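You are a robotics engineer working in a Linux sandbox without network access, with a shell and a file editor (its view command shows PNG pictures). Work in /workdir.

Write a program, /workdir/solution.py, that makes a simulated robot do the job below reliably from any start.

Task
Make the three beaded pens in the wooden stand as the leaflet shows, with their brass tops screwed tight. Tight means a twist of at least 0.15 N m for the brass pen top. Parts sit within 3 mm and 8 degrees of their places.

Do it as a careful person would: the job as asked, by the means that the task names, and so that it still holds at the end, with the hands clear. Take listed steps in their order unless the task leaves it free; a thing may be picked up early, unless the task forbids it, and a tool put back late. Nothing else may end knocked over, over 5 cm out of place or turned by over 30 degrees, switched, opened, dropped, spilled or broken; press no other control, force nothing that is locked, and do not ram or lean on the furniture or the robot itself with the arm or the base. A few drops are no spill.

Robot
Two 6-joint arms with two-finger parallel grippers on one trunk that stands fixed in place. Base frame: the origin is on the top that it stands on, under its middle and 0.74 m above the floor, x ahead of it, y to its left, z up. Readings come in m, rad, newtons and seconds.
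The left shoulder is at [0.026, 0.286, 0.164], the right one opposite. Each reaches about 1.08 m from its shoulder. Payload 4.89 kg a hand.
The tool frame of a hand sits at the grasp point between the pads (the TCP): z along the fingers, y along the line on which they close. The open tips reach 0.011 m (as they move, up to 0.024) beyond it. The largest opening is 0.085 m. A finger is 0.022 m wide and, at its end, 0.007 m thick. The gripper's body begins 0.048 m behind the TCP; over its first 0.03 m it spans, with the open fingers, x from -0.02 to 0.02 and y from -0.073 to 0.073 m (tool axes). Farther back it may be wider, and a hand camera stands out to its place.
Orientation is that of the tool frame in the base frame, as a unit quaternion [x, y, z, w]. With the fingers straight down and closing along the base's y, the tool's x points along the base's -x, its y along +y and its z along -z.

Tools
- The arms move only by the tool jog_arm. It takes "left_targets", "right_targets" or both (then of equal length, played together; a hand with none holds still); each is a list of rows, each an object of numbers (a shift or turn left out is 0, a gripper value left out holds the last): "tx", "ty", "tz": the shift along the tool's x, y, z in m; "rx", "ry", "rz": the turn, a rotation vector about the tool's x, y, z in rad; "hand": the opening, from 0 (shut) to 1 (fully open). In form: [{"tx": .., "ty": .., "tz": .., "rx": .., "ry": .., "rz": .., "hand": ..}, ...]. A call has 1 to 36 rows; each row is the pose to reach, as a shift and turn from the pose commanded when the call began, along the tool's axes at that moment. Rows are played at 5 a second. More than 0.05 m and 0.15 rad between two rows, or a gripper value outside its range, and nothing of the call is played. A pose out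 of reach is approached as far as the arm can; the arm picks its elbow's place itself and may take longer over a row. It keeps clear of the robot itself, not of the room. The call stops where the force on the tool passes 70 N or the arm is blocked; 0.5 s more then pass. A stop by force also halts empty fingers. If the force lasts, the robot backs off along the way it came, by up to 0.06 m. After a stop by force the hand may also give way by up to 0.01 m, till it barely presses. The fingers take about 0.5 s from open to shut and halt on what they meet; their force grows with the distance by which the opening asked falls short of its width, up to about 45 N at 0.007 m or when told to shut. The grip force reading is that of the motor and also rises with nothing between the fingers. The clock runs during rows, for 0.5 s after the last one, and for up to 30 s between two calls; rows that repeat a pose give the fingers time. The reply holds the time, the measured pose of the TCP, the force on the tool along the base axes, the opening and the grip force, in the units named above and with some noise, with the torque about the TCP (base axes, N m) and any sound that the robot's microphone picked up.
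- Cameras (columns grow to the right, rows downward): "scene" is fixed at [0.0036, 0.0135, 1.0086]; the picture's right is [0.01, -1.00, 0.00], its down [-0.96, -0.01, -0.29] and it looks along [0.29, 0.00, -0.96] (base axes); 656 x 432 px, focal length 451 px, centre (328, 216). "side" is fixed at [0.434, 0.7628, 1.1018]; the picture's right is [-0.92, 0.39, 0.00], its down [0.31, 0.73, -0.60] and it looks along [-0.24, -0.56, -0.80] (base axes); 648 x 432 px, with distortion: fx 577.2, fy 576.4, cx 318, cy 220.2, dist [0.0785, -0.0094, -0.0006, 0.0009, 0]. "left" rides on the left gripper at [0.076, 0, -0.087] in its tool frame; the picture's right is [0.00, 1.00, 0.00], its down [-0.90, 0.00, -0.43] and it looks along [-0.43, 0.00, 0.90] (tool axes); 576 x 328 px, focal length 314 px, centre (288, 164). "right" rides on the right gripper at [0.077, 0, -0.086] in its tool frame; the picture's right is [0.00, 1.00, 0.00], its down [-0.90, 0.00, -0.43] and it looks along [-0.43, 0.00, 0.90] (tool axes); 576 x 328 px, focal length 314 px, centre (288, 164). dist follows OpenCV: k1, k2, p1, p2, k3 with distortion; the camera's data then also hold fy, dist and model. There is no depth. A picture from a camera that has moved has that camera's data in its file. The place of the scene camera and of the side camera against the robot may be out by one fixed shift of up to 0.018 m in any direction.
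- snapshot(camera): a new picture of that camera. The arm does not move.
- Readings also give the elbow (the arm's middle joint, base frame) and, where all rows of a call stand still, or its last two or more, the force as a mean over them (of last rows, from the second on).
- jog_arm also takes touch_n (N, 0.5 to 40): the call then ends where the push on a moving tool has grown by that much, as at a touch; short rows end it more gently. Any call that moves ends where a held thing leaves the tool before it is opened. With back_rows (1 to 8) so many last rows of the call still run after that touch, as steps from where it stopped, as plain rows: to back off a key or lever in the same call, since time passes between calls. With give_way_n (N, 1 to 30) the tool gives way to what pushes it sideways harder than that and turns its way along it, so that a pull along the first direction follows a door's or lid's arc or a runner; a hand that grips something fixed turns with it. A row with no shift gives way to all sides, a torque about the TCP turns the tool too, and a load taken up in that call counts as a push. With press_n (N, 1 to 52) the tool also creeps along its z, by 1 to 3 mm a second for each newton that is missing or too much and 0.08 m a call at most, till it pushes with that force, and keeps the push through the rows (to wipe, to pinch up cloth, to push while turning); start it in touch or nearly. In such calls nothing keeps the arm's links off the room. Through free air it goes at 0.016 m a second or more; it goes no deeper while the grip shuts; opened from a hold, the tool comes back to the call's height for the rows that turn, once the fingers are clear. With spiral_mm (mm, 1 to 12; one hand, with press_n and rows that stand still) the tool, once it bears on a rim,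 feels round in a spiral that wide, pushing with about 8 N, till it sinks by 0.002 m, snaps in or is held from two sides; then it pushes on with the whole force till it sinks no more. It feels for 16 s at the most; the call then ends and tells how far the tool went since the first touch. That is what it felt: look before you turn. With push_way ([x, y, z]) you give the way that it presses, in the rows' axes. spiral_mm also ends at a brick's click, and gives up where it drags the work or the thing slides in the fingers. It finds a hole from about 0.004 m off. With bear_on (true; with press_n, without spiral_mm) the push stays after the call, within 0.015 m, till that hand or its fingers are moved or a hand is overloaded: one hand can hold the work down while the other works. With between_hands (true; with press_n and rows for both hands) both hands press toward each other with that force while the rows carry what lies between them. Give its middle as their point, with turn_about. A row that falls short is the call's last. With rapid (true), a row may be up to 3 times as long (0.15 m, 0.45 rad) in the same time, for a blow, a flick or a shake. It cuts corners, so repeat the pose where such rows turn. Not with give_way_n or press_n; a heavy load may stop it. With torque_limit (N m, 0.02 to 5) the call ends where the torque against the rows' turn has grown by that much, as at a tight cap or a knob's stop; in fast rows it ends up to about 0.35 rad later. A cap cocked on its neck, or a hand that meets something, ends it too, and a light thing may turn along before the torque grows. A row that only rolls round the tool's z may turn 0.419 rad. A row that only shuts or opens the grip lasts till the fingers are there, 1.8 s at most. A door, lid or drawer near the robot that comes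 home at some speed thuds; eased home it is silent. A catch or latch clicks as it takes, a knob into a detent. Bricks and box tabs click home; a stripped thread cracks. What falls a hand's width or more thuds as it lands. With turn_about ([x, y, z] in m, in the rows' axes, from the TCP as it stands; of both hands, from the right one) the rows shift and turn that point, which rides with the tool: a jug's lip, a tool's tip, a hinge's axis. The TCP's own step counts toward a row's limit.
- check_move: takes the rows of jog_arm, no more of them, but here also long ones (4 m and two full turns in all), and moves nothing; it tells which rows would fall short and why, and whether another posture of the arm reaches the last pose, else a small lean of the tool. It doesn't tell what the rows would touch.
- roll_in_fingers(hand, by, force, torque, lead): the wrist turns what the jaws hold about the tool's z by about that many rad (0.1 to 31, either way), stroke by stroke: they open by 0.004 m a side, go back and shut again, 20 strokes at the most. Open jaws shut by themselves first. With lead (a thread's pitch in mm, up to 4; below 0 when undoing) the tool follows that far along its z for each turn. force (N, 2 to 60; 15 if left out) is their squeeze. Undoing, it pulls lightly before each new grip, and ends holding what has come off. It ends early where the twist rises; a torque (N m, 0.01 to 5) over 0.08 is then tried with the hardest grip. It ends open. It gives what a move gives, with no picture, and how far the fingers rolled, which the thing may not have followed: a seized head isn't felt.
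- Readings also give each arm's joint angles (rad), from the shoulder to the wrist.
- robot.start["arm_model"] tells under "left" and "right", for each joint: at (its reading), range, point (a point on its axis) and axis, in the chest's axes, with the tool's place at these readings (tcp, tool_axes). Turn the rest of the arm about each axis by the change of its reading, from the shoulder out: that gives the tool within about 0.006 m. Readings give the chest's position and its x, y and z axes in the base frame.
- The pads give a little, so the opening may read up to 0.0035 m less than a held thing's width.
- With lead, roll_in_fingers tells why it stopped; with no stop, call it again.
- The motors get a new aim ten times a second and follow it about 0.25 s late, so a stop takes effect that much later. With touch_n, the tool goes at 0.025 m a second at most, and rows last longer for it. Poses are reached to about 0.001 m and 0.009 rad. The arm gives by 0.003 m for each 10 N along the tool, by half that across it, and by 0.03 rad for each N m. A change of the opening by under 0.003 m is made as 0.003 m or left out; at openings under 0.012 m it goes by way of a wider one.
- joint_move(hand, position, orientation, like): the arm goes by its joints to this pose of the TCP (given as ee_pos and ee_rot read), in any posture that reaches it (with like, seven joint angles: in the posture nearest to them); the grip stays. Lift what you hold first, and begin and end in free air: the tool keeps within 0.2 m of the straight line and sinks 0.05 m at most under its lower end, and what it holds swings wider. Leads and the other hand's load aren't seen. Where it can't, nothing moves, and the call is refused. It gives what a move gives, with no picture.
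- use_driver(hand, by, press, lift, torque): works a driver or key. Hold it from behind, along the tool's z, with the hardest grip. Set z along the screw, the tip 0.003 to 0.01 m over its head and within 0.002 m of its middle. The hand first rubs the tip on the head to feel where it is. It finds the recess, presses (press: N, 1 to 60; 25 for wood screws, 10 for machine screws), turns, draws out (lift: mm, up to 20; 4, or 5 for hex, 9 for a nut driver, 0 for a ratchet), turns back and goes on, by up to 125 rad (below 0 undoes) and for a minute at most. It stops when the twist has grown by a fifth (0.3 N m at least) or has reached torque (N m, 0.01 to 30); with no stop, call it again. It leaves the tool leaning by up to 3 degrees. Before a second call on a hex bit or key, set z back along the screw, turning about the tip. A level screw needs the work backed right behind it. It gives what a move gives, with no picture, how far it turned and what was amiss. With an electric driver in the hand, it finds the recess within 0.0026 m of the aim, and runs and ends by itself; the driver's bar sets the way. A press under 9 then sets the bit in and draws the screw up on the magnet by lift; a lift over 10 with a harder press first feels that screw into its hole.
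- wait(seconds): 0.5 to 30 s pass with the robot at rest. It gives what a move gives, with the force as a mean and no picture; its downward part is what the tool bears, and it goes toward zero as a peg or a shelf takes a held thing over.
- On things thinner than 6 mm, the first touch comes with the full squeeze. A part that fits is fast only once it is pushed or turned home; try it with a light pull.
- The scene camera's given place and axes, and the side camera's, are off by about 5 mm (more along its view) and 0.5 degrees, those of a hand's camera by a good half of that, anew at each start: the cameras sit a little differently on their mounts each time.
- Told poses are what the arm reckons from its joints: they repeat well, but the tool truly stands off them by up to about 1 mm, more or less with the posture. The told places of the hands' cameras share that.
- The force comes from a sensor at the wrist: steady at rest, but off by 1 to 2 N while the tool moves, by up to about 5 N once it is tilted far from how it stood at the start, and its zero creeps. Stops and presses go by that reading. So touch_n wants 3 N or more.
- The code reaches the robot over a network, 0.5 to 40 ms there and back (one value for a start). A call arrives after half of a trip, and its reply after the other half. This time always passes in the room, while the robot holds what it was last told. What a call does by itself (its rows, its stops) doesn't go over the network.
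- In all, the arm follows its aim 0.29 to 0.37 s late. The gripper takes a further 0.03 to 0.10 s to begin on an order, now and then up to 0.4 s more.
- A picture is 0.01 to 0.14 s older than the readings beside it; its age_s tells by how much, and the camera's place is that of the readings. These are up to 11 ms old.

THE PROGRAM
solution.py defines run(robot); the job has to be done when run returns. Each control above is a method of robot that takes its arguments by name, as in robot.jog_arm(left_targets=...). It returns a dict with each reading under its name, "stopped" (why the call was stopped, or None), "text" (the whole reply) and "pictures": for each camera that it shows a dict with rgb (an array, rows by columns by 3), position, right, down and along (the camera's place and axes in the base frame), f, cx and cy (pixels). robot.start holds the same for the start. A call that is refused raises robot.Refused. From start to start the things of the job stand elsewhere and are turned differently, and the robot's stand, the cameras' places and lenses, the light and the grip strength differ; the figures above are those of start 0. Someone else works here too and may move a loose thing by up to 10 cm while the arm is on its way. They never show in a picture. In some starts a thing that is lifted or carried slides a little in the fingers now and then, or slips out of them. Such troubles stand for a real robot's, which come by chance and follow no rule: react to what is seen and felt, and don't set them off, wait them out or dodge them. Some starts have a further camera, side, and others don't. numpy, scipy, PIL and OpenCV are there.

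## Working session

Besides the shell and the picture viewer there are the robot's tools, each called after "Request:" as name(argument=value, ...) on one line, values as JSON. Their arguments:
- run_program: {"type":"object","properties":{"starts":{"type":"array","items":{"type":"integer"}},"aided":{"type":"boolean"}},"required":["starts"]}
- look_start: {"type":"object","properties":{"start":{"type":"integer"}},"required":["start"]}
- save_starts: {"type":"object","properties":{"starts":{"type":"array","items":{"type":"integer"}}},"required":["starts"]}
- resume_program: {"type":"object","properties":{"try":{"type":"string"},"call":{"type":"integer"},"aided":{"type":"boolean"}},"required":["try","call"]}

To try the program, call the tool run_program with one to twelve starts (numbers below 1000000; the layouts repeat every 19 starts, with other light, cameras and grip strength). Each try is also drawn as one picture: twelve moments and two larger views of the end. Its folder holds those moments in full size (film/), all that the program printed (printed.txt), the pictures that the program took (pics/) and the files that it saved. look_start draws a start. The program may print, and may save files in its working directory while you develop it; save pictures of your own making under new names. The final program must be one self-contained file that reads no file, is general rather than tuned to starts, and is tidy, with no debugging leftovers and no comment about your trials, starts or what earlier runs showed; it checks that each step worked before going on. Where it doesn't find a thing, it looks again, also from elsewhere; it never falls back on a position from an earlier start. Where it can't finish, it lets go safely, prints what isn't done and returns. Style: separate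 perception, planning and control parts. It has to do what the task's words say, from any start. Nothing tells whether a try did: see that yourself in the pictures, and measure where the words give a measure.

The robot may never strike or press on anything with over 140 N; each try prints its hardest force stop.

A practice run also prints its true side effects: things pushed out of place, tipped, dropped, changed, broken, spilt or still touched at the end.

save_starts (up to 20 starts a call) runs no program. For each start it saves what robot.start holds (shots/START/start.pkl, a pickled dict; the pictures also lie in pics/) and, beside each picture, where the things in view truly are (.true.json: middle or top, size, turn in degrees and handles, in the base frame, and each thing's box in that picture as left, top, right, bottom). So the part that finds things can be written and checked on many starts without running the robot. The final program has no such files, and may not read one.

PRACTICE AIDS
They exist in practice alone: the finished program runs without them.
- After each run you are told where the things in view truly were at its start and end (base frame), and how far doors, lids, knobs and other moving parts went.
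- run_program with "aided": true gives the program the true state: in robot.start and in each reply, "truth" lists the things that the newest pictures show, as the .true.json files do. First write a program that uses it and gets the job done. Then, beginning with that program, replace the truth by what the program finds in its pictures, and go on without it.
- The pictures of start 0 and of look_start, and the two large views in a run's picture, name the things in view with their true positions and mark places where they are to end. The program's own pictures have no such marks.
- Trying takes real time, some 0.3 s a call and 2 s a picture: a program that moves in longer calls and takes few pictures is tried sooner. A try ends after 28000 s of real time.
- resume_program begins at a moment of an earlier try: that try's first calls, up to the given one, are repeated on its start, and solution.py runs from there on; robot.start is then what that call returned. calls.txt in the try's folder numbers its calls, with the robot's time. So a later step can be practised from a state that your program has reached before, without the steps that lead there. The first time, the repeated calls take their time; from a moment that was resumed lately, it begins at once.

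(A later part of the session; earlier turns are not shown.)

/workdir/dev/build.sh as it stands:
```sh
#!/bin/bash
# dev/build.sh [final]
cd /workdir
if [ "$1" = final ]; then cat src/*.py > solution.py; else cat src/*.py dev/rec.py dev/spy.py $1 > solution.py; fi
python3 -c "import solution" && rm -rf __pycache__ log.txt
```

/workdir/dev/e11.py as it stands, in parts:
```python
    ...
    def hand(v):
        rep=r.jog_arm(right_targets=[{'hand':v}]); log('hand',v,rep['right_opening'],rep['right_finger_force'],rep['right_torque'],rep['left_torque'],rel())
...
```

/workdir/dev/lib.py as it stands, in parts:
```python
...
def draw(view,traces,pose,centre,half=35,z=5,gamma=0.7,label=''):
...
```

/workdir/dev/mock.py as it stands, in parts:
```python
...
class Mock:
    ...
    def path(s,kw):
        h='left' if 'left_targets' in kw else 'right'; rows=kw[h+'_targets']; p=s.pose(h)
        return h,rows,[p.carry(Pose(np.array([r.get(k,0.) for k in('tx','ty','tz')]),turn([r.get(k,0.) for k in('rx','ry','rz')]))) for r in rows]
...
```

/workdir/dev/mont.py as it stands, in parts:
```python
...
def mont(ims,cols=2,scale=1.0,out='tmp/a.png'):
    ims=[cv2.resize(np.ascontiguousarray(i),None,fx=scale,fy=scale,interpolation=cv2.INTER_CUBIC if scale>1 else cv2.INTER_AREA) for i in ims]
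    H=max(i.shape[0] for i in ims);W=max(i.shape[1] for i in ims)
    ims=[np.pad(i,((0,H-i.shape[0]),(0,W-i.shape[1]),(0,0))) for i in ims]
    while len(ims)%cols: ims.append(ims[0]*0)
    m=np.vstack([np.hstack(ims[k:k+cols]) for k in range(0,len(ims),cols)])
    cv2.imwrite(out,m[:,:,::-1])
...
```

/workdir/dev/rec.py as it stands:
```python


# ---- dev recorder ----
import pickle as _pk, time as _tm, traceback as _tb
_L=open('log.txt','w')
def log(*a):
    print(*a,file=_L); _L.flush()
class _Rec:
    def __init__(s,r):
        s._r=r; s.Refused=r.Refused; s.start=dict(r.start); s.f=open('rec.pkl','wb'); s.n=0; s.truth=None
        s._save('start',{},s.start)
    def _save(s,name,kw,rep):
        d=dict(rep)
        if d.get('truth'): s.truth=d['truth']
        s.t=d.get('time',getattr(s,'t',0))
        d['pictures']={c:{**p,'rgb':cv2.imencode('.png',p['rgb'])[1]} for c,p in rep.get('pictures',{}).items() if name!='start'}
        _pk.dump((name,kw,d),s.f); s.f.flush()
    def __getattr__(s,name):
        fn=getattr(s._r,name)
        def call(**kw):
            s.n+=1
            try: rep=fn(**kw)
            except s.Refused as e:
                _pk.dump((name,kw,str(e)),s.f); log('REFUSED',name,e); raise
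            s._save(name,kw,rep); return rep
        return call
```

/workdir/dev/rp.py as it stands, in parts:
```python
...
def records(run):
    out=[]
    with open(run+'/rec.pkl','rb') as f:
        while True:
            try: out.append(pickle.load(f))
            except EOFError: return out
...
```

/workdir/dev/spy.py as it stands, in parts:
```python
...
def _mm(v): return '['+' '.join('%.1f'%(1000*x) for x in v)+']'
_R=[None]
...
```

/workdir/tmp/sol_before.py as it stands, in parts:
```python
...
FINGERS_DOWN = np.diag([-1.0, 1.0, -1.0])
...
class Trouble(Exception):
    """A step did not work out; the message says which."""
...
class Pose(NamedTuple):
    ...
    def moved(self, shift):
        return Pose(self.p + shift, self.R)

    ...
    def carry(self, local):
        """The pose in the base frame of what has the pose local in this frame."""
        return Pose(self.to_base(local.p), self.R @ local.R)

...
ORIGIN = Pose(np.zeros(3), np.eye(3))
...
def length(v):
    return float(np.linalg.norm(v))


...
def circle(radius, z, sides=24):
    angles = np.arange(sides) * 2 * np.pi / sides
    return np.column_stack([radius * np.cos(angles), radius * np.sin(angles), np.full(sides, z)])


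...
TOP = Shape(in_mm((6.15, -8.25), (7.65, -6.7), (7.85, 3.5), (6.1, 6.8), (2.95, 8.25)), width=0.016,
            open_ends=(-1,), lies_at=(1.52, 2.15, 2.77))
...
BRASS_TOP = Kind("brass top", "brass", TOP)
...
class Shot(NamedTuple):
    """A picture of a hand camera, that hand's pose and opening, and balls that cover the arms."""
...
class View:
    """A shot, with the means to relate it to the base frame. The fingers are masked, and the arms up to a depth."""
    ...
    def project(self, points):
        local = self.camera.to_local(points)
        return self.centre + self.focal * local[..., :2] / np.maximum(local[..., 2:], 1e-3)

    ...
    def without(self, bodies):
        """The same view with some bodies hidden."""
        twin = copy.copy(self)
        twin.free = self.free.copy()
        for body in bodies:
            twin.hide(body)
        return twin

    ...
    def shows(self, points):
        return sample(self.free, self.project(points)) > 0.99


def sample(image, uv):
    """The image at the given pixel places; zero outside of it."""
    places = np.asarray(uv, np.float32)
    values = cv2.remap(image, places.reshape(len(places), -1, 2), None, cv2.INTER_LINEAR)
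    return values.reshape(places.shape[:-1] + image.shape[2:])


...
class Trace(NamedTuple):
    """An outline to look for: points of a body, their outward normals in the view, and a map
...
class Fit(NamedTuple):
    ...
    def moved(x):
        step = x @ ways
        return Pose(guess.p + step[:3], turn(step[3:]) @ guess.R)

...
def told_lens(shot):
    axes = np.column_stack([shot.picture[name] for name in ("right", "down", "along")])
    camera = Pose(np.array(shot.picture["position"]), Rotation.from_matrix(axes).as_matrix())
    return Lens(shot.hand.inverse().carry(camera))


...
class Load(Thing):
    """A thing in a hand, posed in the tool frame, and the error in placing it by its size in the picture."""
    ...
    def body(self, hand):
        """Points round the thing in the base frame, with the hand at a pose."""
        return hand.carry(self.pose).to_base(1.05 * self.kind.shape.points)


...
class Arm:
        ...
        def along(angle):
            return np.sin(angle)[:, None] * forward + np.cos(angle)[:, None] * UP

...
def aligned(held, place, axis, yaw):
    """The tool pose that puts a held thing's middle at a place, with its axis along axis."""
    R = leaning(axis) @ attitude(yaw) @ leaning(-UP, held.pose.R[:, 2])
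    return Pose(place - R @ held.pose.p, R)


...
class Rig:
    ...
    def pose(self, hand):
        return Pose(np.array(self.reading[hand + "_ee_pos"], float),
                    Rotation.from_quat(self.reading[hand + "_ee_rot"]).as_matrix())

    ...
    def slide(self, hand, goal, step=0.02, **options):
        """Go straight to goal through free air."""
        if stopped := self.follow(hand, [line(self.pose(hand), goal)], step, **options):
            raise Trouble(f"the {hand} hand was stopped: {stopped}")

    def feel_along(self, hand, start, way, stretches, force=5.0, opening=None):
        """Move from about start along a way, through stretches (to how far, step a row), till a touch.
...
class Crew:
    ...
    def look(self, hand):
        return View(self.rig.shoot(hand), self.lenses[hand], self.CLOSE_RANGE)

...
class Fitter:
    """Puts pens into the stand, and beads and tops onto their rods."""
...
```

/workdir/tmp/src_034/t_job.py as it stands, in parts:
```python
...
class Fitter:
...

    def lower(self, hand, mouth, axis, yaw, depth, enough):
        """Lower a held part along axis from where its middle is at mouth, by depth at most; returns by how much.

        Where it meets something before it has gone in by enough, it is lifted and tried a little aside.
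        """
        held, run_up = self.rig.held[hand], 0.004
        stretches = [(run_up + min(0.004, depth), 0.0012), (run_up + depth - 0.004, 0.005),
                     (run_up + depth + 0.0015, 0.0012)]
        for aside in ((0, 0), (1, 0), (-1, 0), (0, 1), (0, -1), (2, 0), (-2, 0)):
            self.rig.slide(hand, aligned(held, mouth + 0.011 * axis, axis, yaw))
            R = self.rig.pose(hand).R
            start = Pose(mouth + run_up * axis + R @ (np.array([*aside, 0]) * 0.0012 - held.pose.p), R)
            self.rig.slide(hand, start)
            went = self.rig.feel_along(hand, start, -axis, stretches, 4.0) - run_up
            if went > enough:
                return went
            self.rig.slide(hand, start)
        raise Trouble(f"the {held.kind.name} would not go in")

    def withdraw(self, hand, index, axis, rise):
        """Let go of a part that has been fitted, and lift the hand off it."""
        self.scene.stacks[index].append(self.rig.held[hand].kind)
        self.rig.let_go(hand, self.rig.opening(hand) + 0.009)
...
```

```bash
cd /workdir; sed -n '/^def study_held/,/^def study_last/p' src/f_close.py; sed -n '/^def study_top/,$p' src/f_close.py; sed -n '/^class View/,/^def fit_outlines/p' src/c_view.py | head -120; cat src/d_lens.py; cat dev/lib.py
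```

```text
def study_held(view, held):
    """The fit, in the tool frame, of a part between the fingers. If it has slid, its size tells how far off it is."""
    if held.kind.shape is BARREL:
        return fit_held_pen(view, held)
    fit = fit_held_part([view], held, STEADY_SHIFTS)
    if length(fit.pose.p - held.pose.p) < 0.0008:
        return fit
    fit = fit_held_part([view], held, SLIDING_SHIFTS)
    return fit._replace(pose=fit.pose.moved(-held.size_error))


def study_stacked(views, kind, place, depth_doubt=0.0005):
    """The fit of a bead or top that sits on a rod near a place."""
    ways = freedom([0.003, 0.003, depth_doubt], [0, 0, 0.3 * (kind.shape is FACETED)])
    traces = part_traces(views, kind, mouths=False)
    return max((fit_outlines(traces, Pose(place, spin), ways, (10, 5, 3, 2)) for spin in spins_of(kind.shape)),
               key=merit_of)


def stack_height(beads):
    """The top of some beads on a pen, above the middle of its barrel."""
    return PEN_SHOULDER + sum(2 * kind.shape.half for kind in beads)


def study_seated(views, socket, kind, bare):
    """The fit of the barrel of a pen in the stand, where it may lean."""
    return fit_barrel(views, kind, upright_at([*socket[:2], SEATED_PEN_HEIGHT]),
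                      BARE_STRETCH if bare else (-0.005, 0.014),
                      np.vstack([PEN_LEANS, freedom([0.0006, 0.0006, 0])]), (6, 3, 2))


def lean_toward(socket, point):
    """The attitude of a pen in a socket whose axis passes through a point."""
    return leaning(point - [*socket[:2], SEATED_PEN_HEIGHT - 0.02])


def study_last(views, socket, stack, depth_doubt=0.0005):
def study_top(views, socket, stack):
    """The pose of the top on a pen, with z along the pen; None if it is not seen there."""
    fit, _ = study_last(views, socket, stack, 0.003)
    return Pose(fit.pose.p, lean_toward(socket, fit.pose.p)) if fit.support > 0.45 and fit.hits > 20 else None


def barrel_aside(view, kind, place):
    """How far a pen's barrel stands from a place, along the line on which the fingers close; or None."""
    fit = fit_barrel([view], kind, upright_at(place), (-0.012, 0.015),
                     freedom([0, 0.003, 0], [0.02, 0, 0], view.hand.R), (12, 6, 3, 2))
    return fit.pose.p - place if fit.support > 0.4 else None


class View:
    """A shot, with the means to relate it to the base frame. The fingers are masked, and the arms up to a depth."""

    def __init__(self, shot, lens, depth=np.inf):
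        picture, self.hand, self.opening, arms = shot
        self.camera = self.hand.carry(lens.mount)
        self.focal, self.centre = picture["f"], np.array([picture["cx"], picture["cy"]]) - 0.5
        self.rgb = picture["rgb"].astype(np.float32)
        cells = (hue_of(cv2.GaussianBlur(self.rgb, (0, 0), 0.7)) - lens.cast) / HUE_STEP + HUE_CELLS // 2
        self.hue_cells = tuple(np.moveaxis(np.clip(cells.round(), 0, HUE_CELLS - 1).astype(np.uint8), -1, 0))
        self.free = np.ones(self.rgb.shape[:2], np.float32)
        for block in finger_blocks(self.opening):
            self.hide(self.hand.to_base(block))
        fronts = self.camera.to_local(arms[:, :3])[:, 2] - arms[:, 3]
        for ball in arms[(fronts > 0) & (fronts < depth)]:
            rim = circle(ball[3], 0, 12)
            self.hide(ball[:3] + np.vstack([rim, rim[:, [2, 0, 1]], rim[:, [0, 2, 1]]]))

    def in_hand(self):
        """The same view, related to the tool frame instead."""
        twin = copy.copy(self)
        twin.hand, twin.camera = ORIGIN, self.hand.inverse().carry(self.camera)
        return twin

    def project(self, points):
        local = self.camera.to_local(points)
        return self.centre + self.focal * local[..., :2] / np.maximum(local[..., 2:], 1e-3)

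    def scale(self, point):
        """Pixels to the metre at a point."""
        return self.focal / self.camera.to_local(point)[..., 2]

    def hide(self, body):
        """Mark the picture of a convex body as not to be looked at."""
        hull = cv2.convexHull(np.clip(self.project(body), -1e4, 1e4).round().astype(np.int32))
        cv2.fillConvexPoly(self.free, hull, 0)

    def without(self, bodies):
        """The same view with some bodies hidden."""
        twin = copy.copy(self)
        twin.free = self.free.copy()
        for body in bodies:
            twin.hide(body)
        return twin

    def likeness(self, colour):
        return hue_tables()[colour][self.hue_cells]

    def holes(self):
        """High in small dark spots."""
        grey = cv2.GaussianBlur(self.rgb.sum(-1), (0, 0), 0.6) + 10
        around = cv2.morphologyEx(grey, cv2.MORPH_CLOSE, cv2.getStructuringElement(cv2.MORPH_ELLIPSE, (17, 17)))
        return np.clip(2 * (1 - grey / around), 0, 1)

    def streaks(self):
        """High in thin upright lines of any colour."""
        smooth = cv2.GaussianBlur(self.rgb, (0, 0), 0.7)
        around = ndimage.median_filter(smooth, (1, 19, 1))
        return np.clip(4 * np.linalg.norm(smooth - around, axis=-1) / (np.linalg.norm(around, axis=-1) + 40), 0, 1)

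    def shows(self, points):
        return sample(self.free, self.project(points)) > 0.99


def sample(image, uv):
    """The image at the given pixel places; zero outside of it."""
    places = np.asarray(uv, np.float32)
    values = cv2.remap(image, places.reshape(len(places), -1, 2), None, cv2.INTER_LINEAR)
    return values.reshape(places.shape[:-1] + image.shape[2:])


# =============================================================================
# Perception: fitting outlines to edges
# =============================================================================

class Trace(NamedTuple):
    """An outline to look for: points of a body, their outward normals in the view, and a map
    that is high inside of the outline."""
    view: View
    points: np.ndarray
    normals: np.ndarray
    inside: np.ndarray
    masked: bool = True


def silhouette(view, pose, points, spacing=3.0):
    """Points of a convex body along its outline in a view, and the outward normals there."""
    uv = view.project(pose.to_base(points))
    hull = cv2.convexHull(uv.astype(np.float32), returnPoints=False)[:, 0]
    hull = np.append(hull, hull[0])
    sides = np.diff(uv[hull], axis=0)
    run = np.concatenate([[0], np.cumsum(np.linalg.norm(sides, axis=1))])
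    count = int(np.clip(run[-1] / spacing, 12, 120))
    marks = (np.arange(count) + 0.5) * run[-1] / count
    k = np.searchsorted(run, marks) - 1
    share = ((marks - run[k]) / np.diff(run)[k])[:, None]
    return ((1 - share) * points[hull[k]] + share * points[hull[k + 1]],
            unit(sides[k])[:, ::-1] * [1, -1])


def find_edges(trace, uv, reach):
    """How far out along the normals the edge lies, how clear it is (0 to 1), and where it can be seen."""
    offsets = np.arange(-reach - 2, reach + 2.1, 0.5)
    rays = uv[:, None] + offsets[:, None] * trace.normals[:, None]
    along = trace.normals[:, None, ::-1] * [1, -1]
    colour, inside = (sum(sample(image, rays + k * along) for k in (-1, 0, 1)) / 3
                      for image in (trace.view.rgb, trace.inside))
    steep = np.linalg.norm(colour[:, 5:-3] - colour[:, 3:-5], axis=-1)
    drop = np.maximum(inside[:, :-8] - inside[:, 8:], 0)
    free = sample(trace.view.free if trace.masked else np.ones_like(trace.view.free), rays)
    score = steep * drop * free[:, 4:-4] * np.exp(-0.5 * (offsets[4:-4] / reach) ** 2)
    near = np.abs(np.arange(score.shape[1]) - score.argmax(1)[:, None]) <= 2
    peak = near * np.maximum(steep - 0.5 * (near * steep).max(1, keepdims=True), 0) + 1e-9
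    seen = free[:, np.abs(offsets) <= 2].min(1) > 0.99
    return peak @ offsets[4:-4] / peak.sum(1), (near * drop * free[:, 4:-4]).max(1) * seen, seen


class Fit(NamedTuple):
# =============================================================================
# Perception: calibrating a hand camera
# =============================================================================

# Straight edges of an open finger in mm from the middle of its pad's end: from, to, toward the lighter side.
FINGER_EDGES = (
    ((7, 0, 0), (-6, 0, 0), (0, -1, 0)),
    ((-11, 0, -6), (-11, 0, -24), (0, -1, 0)),
    ((11, 1.43, -6), (11, 1.43, -36), (0, 1, 0)),
    ((11, 6.56, -22), (11, 6.56, -36), (0, -1, 0)),
    ((11, 2.5, -37.45), (11, 5.5, -37.45), (0, 0, 1)))


def told_lens(shot):
    axes = np.column_stack([shot.picture[name] for name in ("right", "down", "along")])
    camera = Pose(np.array(shot.picture["position"]), Rotation.from_matrix(axes).as_matrix())
    return Lens(shot.hand.inverse().carry(camera))


def finger_trace(view, shade, pose):
    points, normals = [], []
    for side, (a, b, out) in itertools.product((1, -1), FINGER_EDGES):
        edge = (np.linspace(a, b, 6) / 1000 + [0, view.opening / 2, tip_reach(view.opening)]) * [1, side, 1]
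        uv, beside = (view.project(pose.to_base(edge + np.multiply(out, [k, k * side, k]))) for k in (0, 1e-4))
        normal = unit(uv[-1] - uv[0])[::-1] * [1, -1]
        points.append(edge)
        normals += [normal * np.sign((beside - uv)[0] @ normal)] * len(edge)
    return Trace(view, np.vstack(points), np.array(normals), shade, masked=False)


def calibrate(shots):
    """The true lens, from the open fingers and the table in some shots taken from high up."""
    told = told_lens(shots[0])
    views = [View(Shot(shot.picture, ORIGIN, MAX_OPENING), told) for shot in shots]
    greys = [cv2.GaussianBlur(view.rgb.mean(-1), (0, 0), 0.7) + 1 for view in views]
    shades = [np.clip(2 - 2 * grey / cv2.dilate(grey, np.ones((7, 7))), 0, 1) for grey in greys]

    def traces(pose):
        return [finger_trace(view, shade, pose) for view, shade in zip(views, shades)]

    starts = itertools.product((-0.004, 0.0, 0.004), repeat=3)
    best = max((fit_outlines(traces, ORIGIN.moved(start), freedom([0.003] * 3), (8, 4, 2)) for start in starts),
               key=lambda fit: fit.support)
    best = fit_outlines(traces, best.pose, freedom([0.003] * 3, [0.008] * 3), (2, 2, 2))
    if best.support < 0.5:
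        raise Trouble("a hand camera does not show its fingers")
    pixels = np.vstack([view.rgb[:190:2, 150:426:2].reshape(-1, 3) for view in views])
    hues = hue_of(pixels[(pixels.max(1) < 250) & (pixels[:, 1] > 70)])
    cast = np.array([-0.03, -0.05])
    for width in (0.2, 0.1, 0.05):
        cast = np.median(hues[np.abs(hues - cast).max(1) < width], axis=0)
    return Lens(best.pose.inverse().carry(told.mount), cast)


import glob,sys,os
sys.path.insert(0,os.path.dirname(__file__))
exec(compile(''.join(open(f).read() for f in sorted(glob.glob('/workdir/src/*.py'))),'lib','exec'))
from data import data,records,pic
from mont import mont
def mkview(v,lens=None,balls=np.empty((0,4))): return View(Shot(v['pic'],Pose(v['p'],v['R']),v['opening'],balls),lens)
def draw(view,traces,pose,centre,half=35,z=5,gamma=0.7,label=''):
    c=np.round(view.project(centre)).astype(int); o=c-half
    im=np.pad(view.rgb.astype(np.uint8),((400,400),(400,400),(0,0)))[o[1]+400:o[1]+400+2*half,o[0]+400:o[0]+400+2*half]
    im=cv2.resize((255*(im/255.)**gamma).astype(np.uint8),None,fx=z,fy=z,interpolation=cv2.INTER_CUBIC)
    for t in traces:
        if t.view is not view: continue
        for u in view.project(pose.to_base(t.points)): cv2.circle(im,tuple(((u-o+.5)*z).astype(int)),1,(0,255,0),-1)
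    cv2.putText(im,label,(2,12),0,0.42,(255,255,0),1)
    return im
def kind_of(name):
    name=name.strip('+')
    if 'top' in name: return BRASS_TOP
    c,f,_=name.split()
    return pen('navy' if c=='blue' else c) if f=='beadable' else bead(c,f)
import pickle
def lenses(d):
    if 'L' not in d:
        key=repr(d['start']['left_ee_pos'])
        try: C=pickle.load(open('/workdir/tmp/lenses.pkl','rb'))
        except OSError: C={}
        if key not in C:
            C[key]={}
            for h in HANDS:
                vs=[v for v in d['views'] if v['hand']==h and v['kind']=='survey']
                l=calibrate([Shot(v['pic'],Pose(v['p'],v['R']),v['opening']) for v in vs])
                C[key][h]=(tuple(l.mount),l.cast)
            pickle.dump(C,open('/workdir/tmp/lenses.pkl','wb'))
        d['L']={h:Lens(Pose(*m),c) for h,(m,c) in C[key].items()}
    return d['L']
def views_of(d,kind=None,hand=None):
    out=[]
    for v in d['views']:
        if kind in (None,v['kind']) and hand in (None,v['hand']):
            V=mkview(v,lenses(d)[v['hand']]); V.raw=v; out.append(V)
    return out
def edgepts(t,pose,reach=2):
    uv=t.view.project(pose.to_base(t.points)); o,c,s=find_edges(t,uv,reach)
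    return (uv+o[:,None]*t.normals)[c>0.2]
def hulldist(V,pose,pts,E):
    h=cv2.convexHull(V.project(pose.to_base(pts)).astype(np.float32),returnPoints=False)[:,0]
    uv=V.project(pose.to_base(pts))[h]; s=np.roll(uv,-1,0)-uv; ok=np.linalg.norm(s,axis=1)>1e-6
    n=unit(s[ok])[:,::-1]*[1,-1]
    return (E@n.T-(uv[ok]*n).sum(1)).max(1)
def ortho(V,pose,xr,yr,res=0.00025,grid=0.01,gamma=.8):
    xs=np.arange(*xr,res); ys=np.arange(*yr,res)[::-1]
    P=pose.to_base(np.stack([*np.meshgrid(xs,ys),np.zeros((len(ys),len(xs)))],-1))
    im=(255*(cv2.remap(V.rgb.astype(np.uint8),V.project(P).astype(np.float32),None,cv2.INTER_CUBIC)/255.)**gamma).astype(np.uint8)
    if grid:
        for x in np.arange(np.ceil(xr[0]/grid)*grid,xr[1],grid):
            i=int(round((x-xr[0])/res)); im[::4,min(i,im.shape[1]-1)]=(0,0,255); cv2.putText(im,'%d'%round(x*1000),(i+1,10),0,0.35,(0,0,255))
        for y in np.arange(np.ceil(yr[0]/grid)*grid,yr[1],grid):
            i=len(ys)-1-int(round((y-yr[0])/res)); im[max(i,0),::4]=(0,0,255); cv2.putText(im,'%d'%round(y*1000),(1,i-1),0,0.35,(0,0,255))
    return im
def survey_views(d):
    vs=[]; arms={h:Arm(h,d['start']) for h in HANDS}
    for v in d['views']:
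        if v['kind']!='survey': continue
        r=v['reading']
        B=np.vstack([arms[h].link_balls(arms[h].joints([Pose(np.array(r[h+'_ee_pos']),Rotation.from_quat(r[h+'_ee_rot']).as_matrix())]))[0][0] for h in HANDS])
        V=mkview(v,lenses(d)[v['hand']],B); V.raw=v; vs.append(V)
    return vs
def run_views(run):
    """views of a recorded run by call number (lens calibrated like the program does)"""
    r=records('/workdir/runs/'+run); last=r[0][2]; S={}
    for i,(n,kw,rep) in enumerate(r):
        if isinstance(rep,dict) and 'left_ee_pos' in rep: last=rep
        if n=='snapshot':
            c,p=pic(rep); S[i]=(c,Shot(p,Pose(np.array(last[c+'_ee_pos']),Rotation.from_quat(last[c+'_ee_rot']).as_matrix()),last[c+'_opening']),rep.get('truth'))
    f='/workdir/tmp/lens_%s.pkl'%run
    if not os.path.exists(f):
        L={h:calibrate([s for c,s,_ in S.values() if c==h][:3]) for h in HANDS}
        pickle.dump({h:(tuple(l.mount),l.cast) for h,l in L.items()},open(f,'wb'))
    L={h:Lens(Pose(*m),c) for h,(m,c) in pickle.load(open(f,'rb')).items()}
    class Lazy(dict):
        def __missing__(s,i):
            V=View(S[i][1],L[S[i][0]]); V.truth=S[i][2]; V.name=S[i][0]; s[i]=V; return V
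    out=Lazy(); out.numbers=list(S); return out
def sheet(V,nums,cols=3):
    ims=[]
    for i in nums:
        im=V[i].rgb.astype(np.uint8).copy(); cv2.putText(im,'%d %s'%(i,V[i].name),(4,16),0,0.55,(255,0,0),2); ims.append(im)
    while len(ims)%cols: ims.append(ims[0]*0)
    cv2.imwrite('/workdir/tmp/a.png',np.vstack([np.hstack(ims[i:i+cols]) for i in range(0,len(ims),cols)])[...,::-1])
```

```bash
cd /workdir; cat dev/sub.py; cp -r src tmp/src_036; python - <<'E'
import re
p='src/f_close.py'; s=open(p).read()
old='''def barrel_aside(view, kind, place):'''
new='''def pen_has_risen(before, after, held):
    """Whether the beads below a held top have risen with the hand from one view to the next, or stayed behind."""
    beads = np.vstack([circle(radius, -z) for radius in (0.004, 0.008) for z in np.arange(0.018, 0.046, 0.002)])
    points = before.hand.carry(held.pose).p + beads
    points = points[before.without([held.body(before.hand)]).shows(points)]
    colours = sample(before.rgb, before.project(points))
    risen, stayed = (np.abs(sample(after.rgb, view.project(points)) - colours).sum() for view in (before, after))
    return risen < stayed


def barrel_aside(view, kind, place):'''
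assert s.count(old)==1; open(p,'w').write(s.replace(old,new))
p='src/t_job.py'; s=open(p).read()
old='''        Where it meets something before it has gone in by enough, it is lifted and tried a little aside.
'''
new='''        Where it meets something before it has gone in by enough, it is lifted and tried a little aside.
        A top that lifts the pen has caught on the thread, and is let down again.
'''
assert s.count(old)==1; s=s.replace(old,new)
old='''                return went
            self.rig.slide(hand, start)
        raise Trouble(f"the {held.kind.name} would not go in")
'''
new='''                return went
            caught = held.kind.shape is TOP and self.lifts_pen(hand, axis)
            self.rig.slide(hand, start)
            if caught:
                return self.rig.feel_along(hand, start, -axis, stretches, 4.0) - run_up
        raise Trouble(f"the {held.kind.name} would not go in")
'''
assert s.count(old)==1; s=s.replace(old,new)
old='''    def lower(self, hand, mouth, axis, yaw, depth, enough):'''
new='''    def lifts_pen(self, hand, axis):
        """Raise a held top from the end of a rod; whether the pen comes along."""
        before = self.crew.look(hand)
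        self.rig.slide(hand, self.rig.pose(hand).moved(0.012 * axis))
        return pen_has_risen(before, self.crew.look(hand), self.rig.held[hand])

    def lower(self, hand, mouth, axis, yaw, depth, enough):'''
assert s.count(old)==1; s=s.replace(old,new)
open(p,'w').write(s)
E
grep -n -A22 "^class Thing" src/*.py | head -70; grep -n -A8 "^class Load" src/*.py; grep -n -B1 -A6 "^class Shot\|^class Lens" src/*.py
```

```text
def sub(f,a,b,n=1):
    f='/workdir/src/'+f if '/' not in f else f
    s=open(f).read(); assert s.count(a)>=1,(f,a); open(f,'w').write(s.replace(a,b) if n==0 else s.replace(a,b,n))
def cut(f,a,b,new):
    """replace from marker a up to (not including) marker b"""
    f='/workdir/src/'+f if '/' not in f else f
    s=open(f).read(); i=s.index(a); j=s.index(b,i+1) if b else len(s); open(f,'w').write(s[:i]+new+s[j:])
src/g_scene.py:6:class Thing:
src/g_scene.py-7-    kind: Kind
src/g_scene.py-8-    pose: Pose
src/g_scene.py-9-
src/g_scene.py-10-    @property
src/g_scene.py-11-    def tilt(self):
src/g_scene.py-12-        return angle_between(self.pose.R[:, 2], UP)
src/g_scene.py-13-
src/g_scene.py-14-    @property
src/g_scene.py-15-    def upright(self):
src/g_scene.py-16-        return self.tilt < 0.42
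src/g_scene.py-17-
src/g_scene.py-18-
src/g_scene.py-19-@dataclass(eq=False)
src/g_scene.py-20-class Load(Thing):
src/g_scene.py-21-    """A thing in a hand, posed in the tool frame, and the error in placing it by its size in the picture."""
src/g_scene.py-22-    size_error: np.ndarray = field(default_factory=lambda: np.zeros(3))
src/g_scene.py-23-
src/g_scene.py-24-    def body(self, hand):
src/g_scene.py-25-        """Points round the thing in the base frame, with the hand at a pose."""
src/g_scene.py-26-        return hand.carry(self.pose).to_base(1.05 * self.kind.shape.points)
src/g_scene.py-27-
src/g_scene.py-28-
src/g_scene.py:20:class Load(Thing):
src/g_scene.py-21-    """A thing in a hand, posed in the tool frame, and the error in placing it by its size in the picture."""
src/g_scene.py-22-    size_error: np.ndarray = field(default_factory=lambda: np.zeros(3))
src/g_scene.py-23-
src/g_scene.py-24-    def body(self, hand):
src/g_scene.py-25-        """Points round the thing in the base frame, with the hand at a pose."""
src/g_scene.py-26-        return hand.carry(self.pose).to_base(1.05 * self.kind.shape.points)
src/g_scene.py-27-
src/g_scene.py-28-
src/c_view.py-40-
src/c_view.py:41:class Lens(NamedTuple):
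src/c_view.py-42-    """A hand camera's pose in the tool frame, and the hue that it gives the table."""
src/c_view.py-43-    mount: Pose
src/c_view.py-44-    cast: np.ndarray = np.zeros(2)
src/c_view.py-45-
src/c_view.py-46-
src/c_view.py-47-def finger_blocks(opening):
--
src/c_view.py-55-
src/c_view.py:56:class Shot(NamedTuple):
src/c_view.py-57-    """A picture of a hand camera, that hand's pose and opening, and balls that cover the arms."""
src/c_view.py-58-    picture: dict
src/c_view.py-59-    hand: Pose
src/c_view.py-60-    opening: float
src/c_view.py-61-    arms: np.ndarray = np.empty((0, 4))
src/c_view.py-62-
```

```bash
cd /workdir; cat > tmp/pr.py <<'E'
import sys; sys.path.insert(0,'dev')
from lib import *
r=records('/workdir/runs/037_start163'); last=r[0][2]; V=[]
for i,(n,kw,rep) in enumerate(r):
    if isinstance(rep,dict) and 'left_ee_pos' in rep: last=rep
    if n=='snapshot':
        c,p=pic(rep); s=Shot(p,Pose(np.array(last[c+'_ee_pos']),Rotation.from_quat(last[c+'_ee_rot']).as_matrix()),last[c+'_opening'])
        V.append(View(s,told_lens(s)))
held=Load(BRASS_TOP,Pose(np.array([0,0,.019]),FINGERS_DOWN))
ims=[]
for b,a in zip(V[1::2],V[2::2]):
    beads = np.vstack([circle(radius, -z) for radius in (0.004, 0.008) for z in np.arange(0.018, 0.046, 0.002)])
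    P=b.hand.carry(held.pose).p+beads; P=P[b.without([held.body(b.hand)]).shows(P)]
    c=sample(b.rgb,b.project(P))
    print(len(P),[round(float(np.abs(sample(a.rgb,v.project(P))-c).mean()),1) for v in (b,a)],pen_has_risen(b,a,held),'shift px',(a.project(P)-b.project(P)).mean(0).round(1))
    if len(ims)<6:
        ims+=[draw(b,[Trace(b,P,None,None)],ORIGIN,P.mean(0),60,3,label='before'),draw(b,[],ORIGIN,P.mean(0),60,3,label='before')]
        a2=copy.copy(b); a2.rgb=a.rgb; ims.append(draw(a2,[],ORIGIN,P.mean(0),60,3,label='after'))
mont(ims,3)
E
python tmp/pr.py
```

```text
575 [25.5, 13.1] False shift px [ -0.1 -10.4]
576 [7.2, 32.9] True shift px [ -0.8 -11.5]
573 [10.8, 36.0] True shift px [  0.  -10.6]
573 [1.6, 33.0] True shift px [  1.5 -11.6]
573 [9.5, 31.7] True shift px [-0.  -9.8]
574 [9.6, 34.7] True shift px [ -0.5 -12.3]
572 [2.7, 27.5] True shift px [ 0.5 -7.7]
```

View /workdir/tmp/a.png

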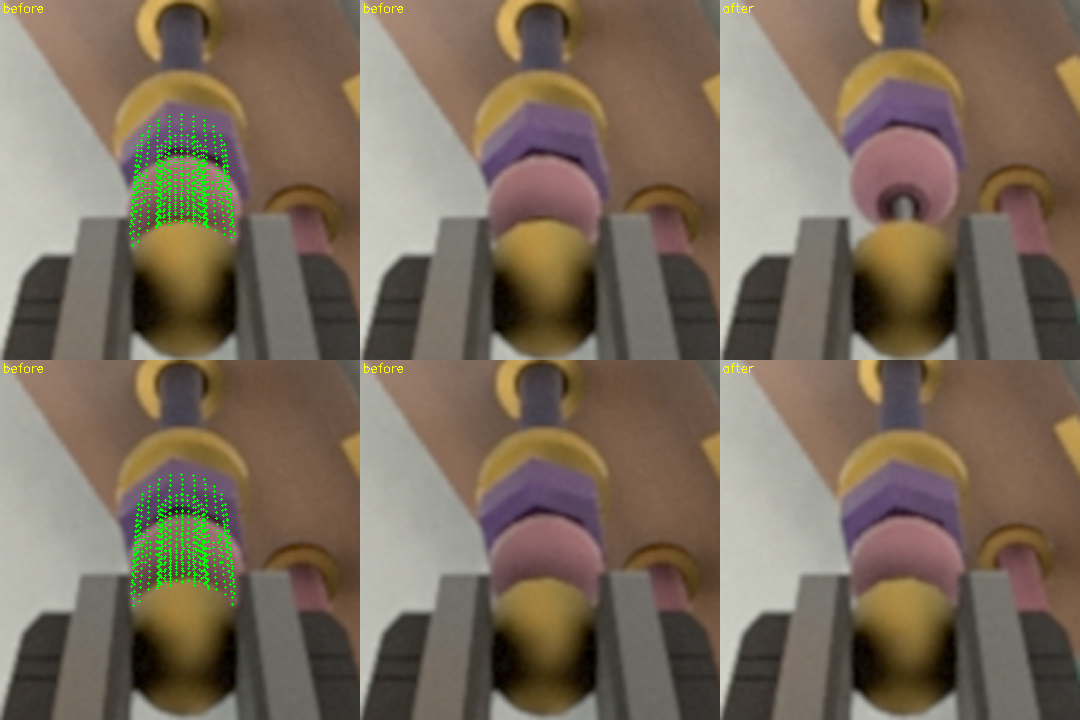

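```bash
cd /workdir; cat > dev/e22.py <<'E'
_lo=Fitter.lower
def _lower(s,hand,mouth,axis,yaw,depth,enough):
    held=s.rig.held[hand]
    if held.kind.shape is TOP:
        s.rig.slide(hand,aligned(held,mouth+0.011*axis,axis,yaw)); R=s.rig.pose(hand).R
        start=Pose(mouth+0.004*axis+R@(np.array([0.004*(-1)**_R[0].n,0,0])-held.pose.p),R); s.rig.slide(hand,start)
        s.rig.feel_along(hand,start,-axis,[(0.0065,0.0012)],4.0)
        if s.lifts_pen(hand,axis): s.rig.slide(hand,start)
        enough=1.0
    return _lo(s,hand,mouth,axis,yaw,depth,enough)
Fitter.lower=_lower
_phr=pen_has_risen
def pen_has_risen(b,a,held):
    r=_phr(b,a,held); p=a.hand.p
    z=[t['centre'][2] for t in _R[0].truth if 'beadable' in t['name'] and length(np.array(t['centre'][:2])-p[:2])<.02]
    log('EXP #%d risen %s truth pen z %s held %s'%(_R[0].n,r,z,_mm(held.pose.p))); return r
E
dev/build.sh dev/e22.py
```

```text
(no output)
```

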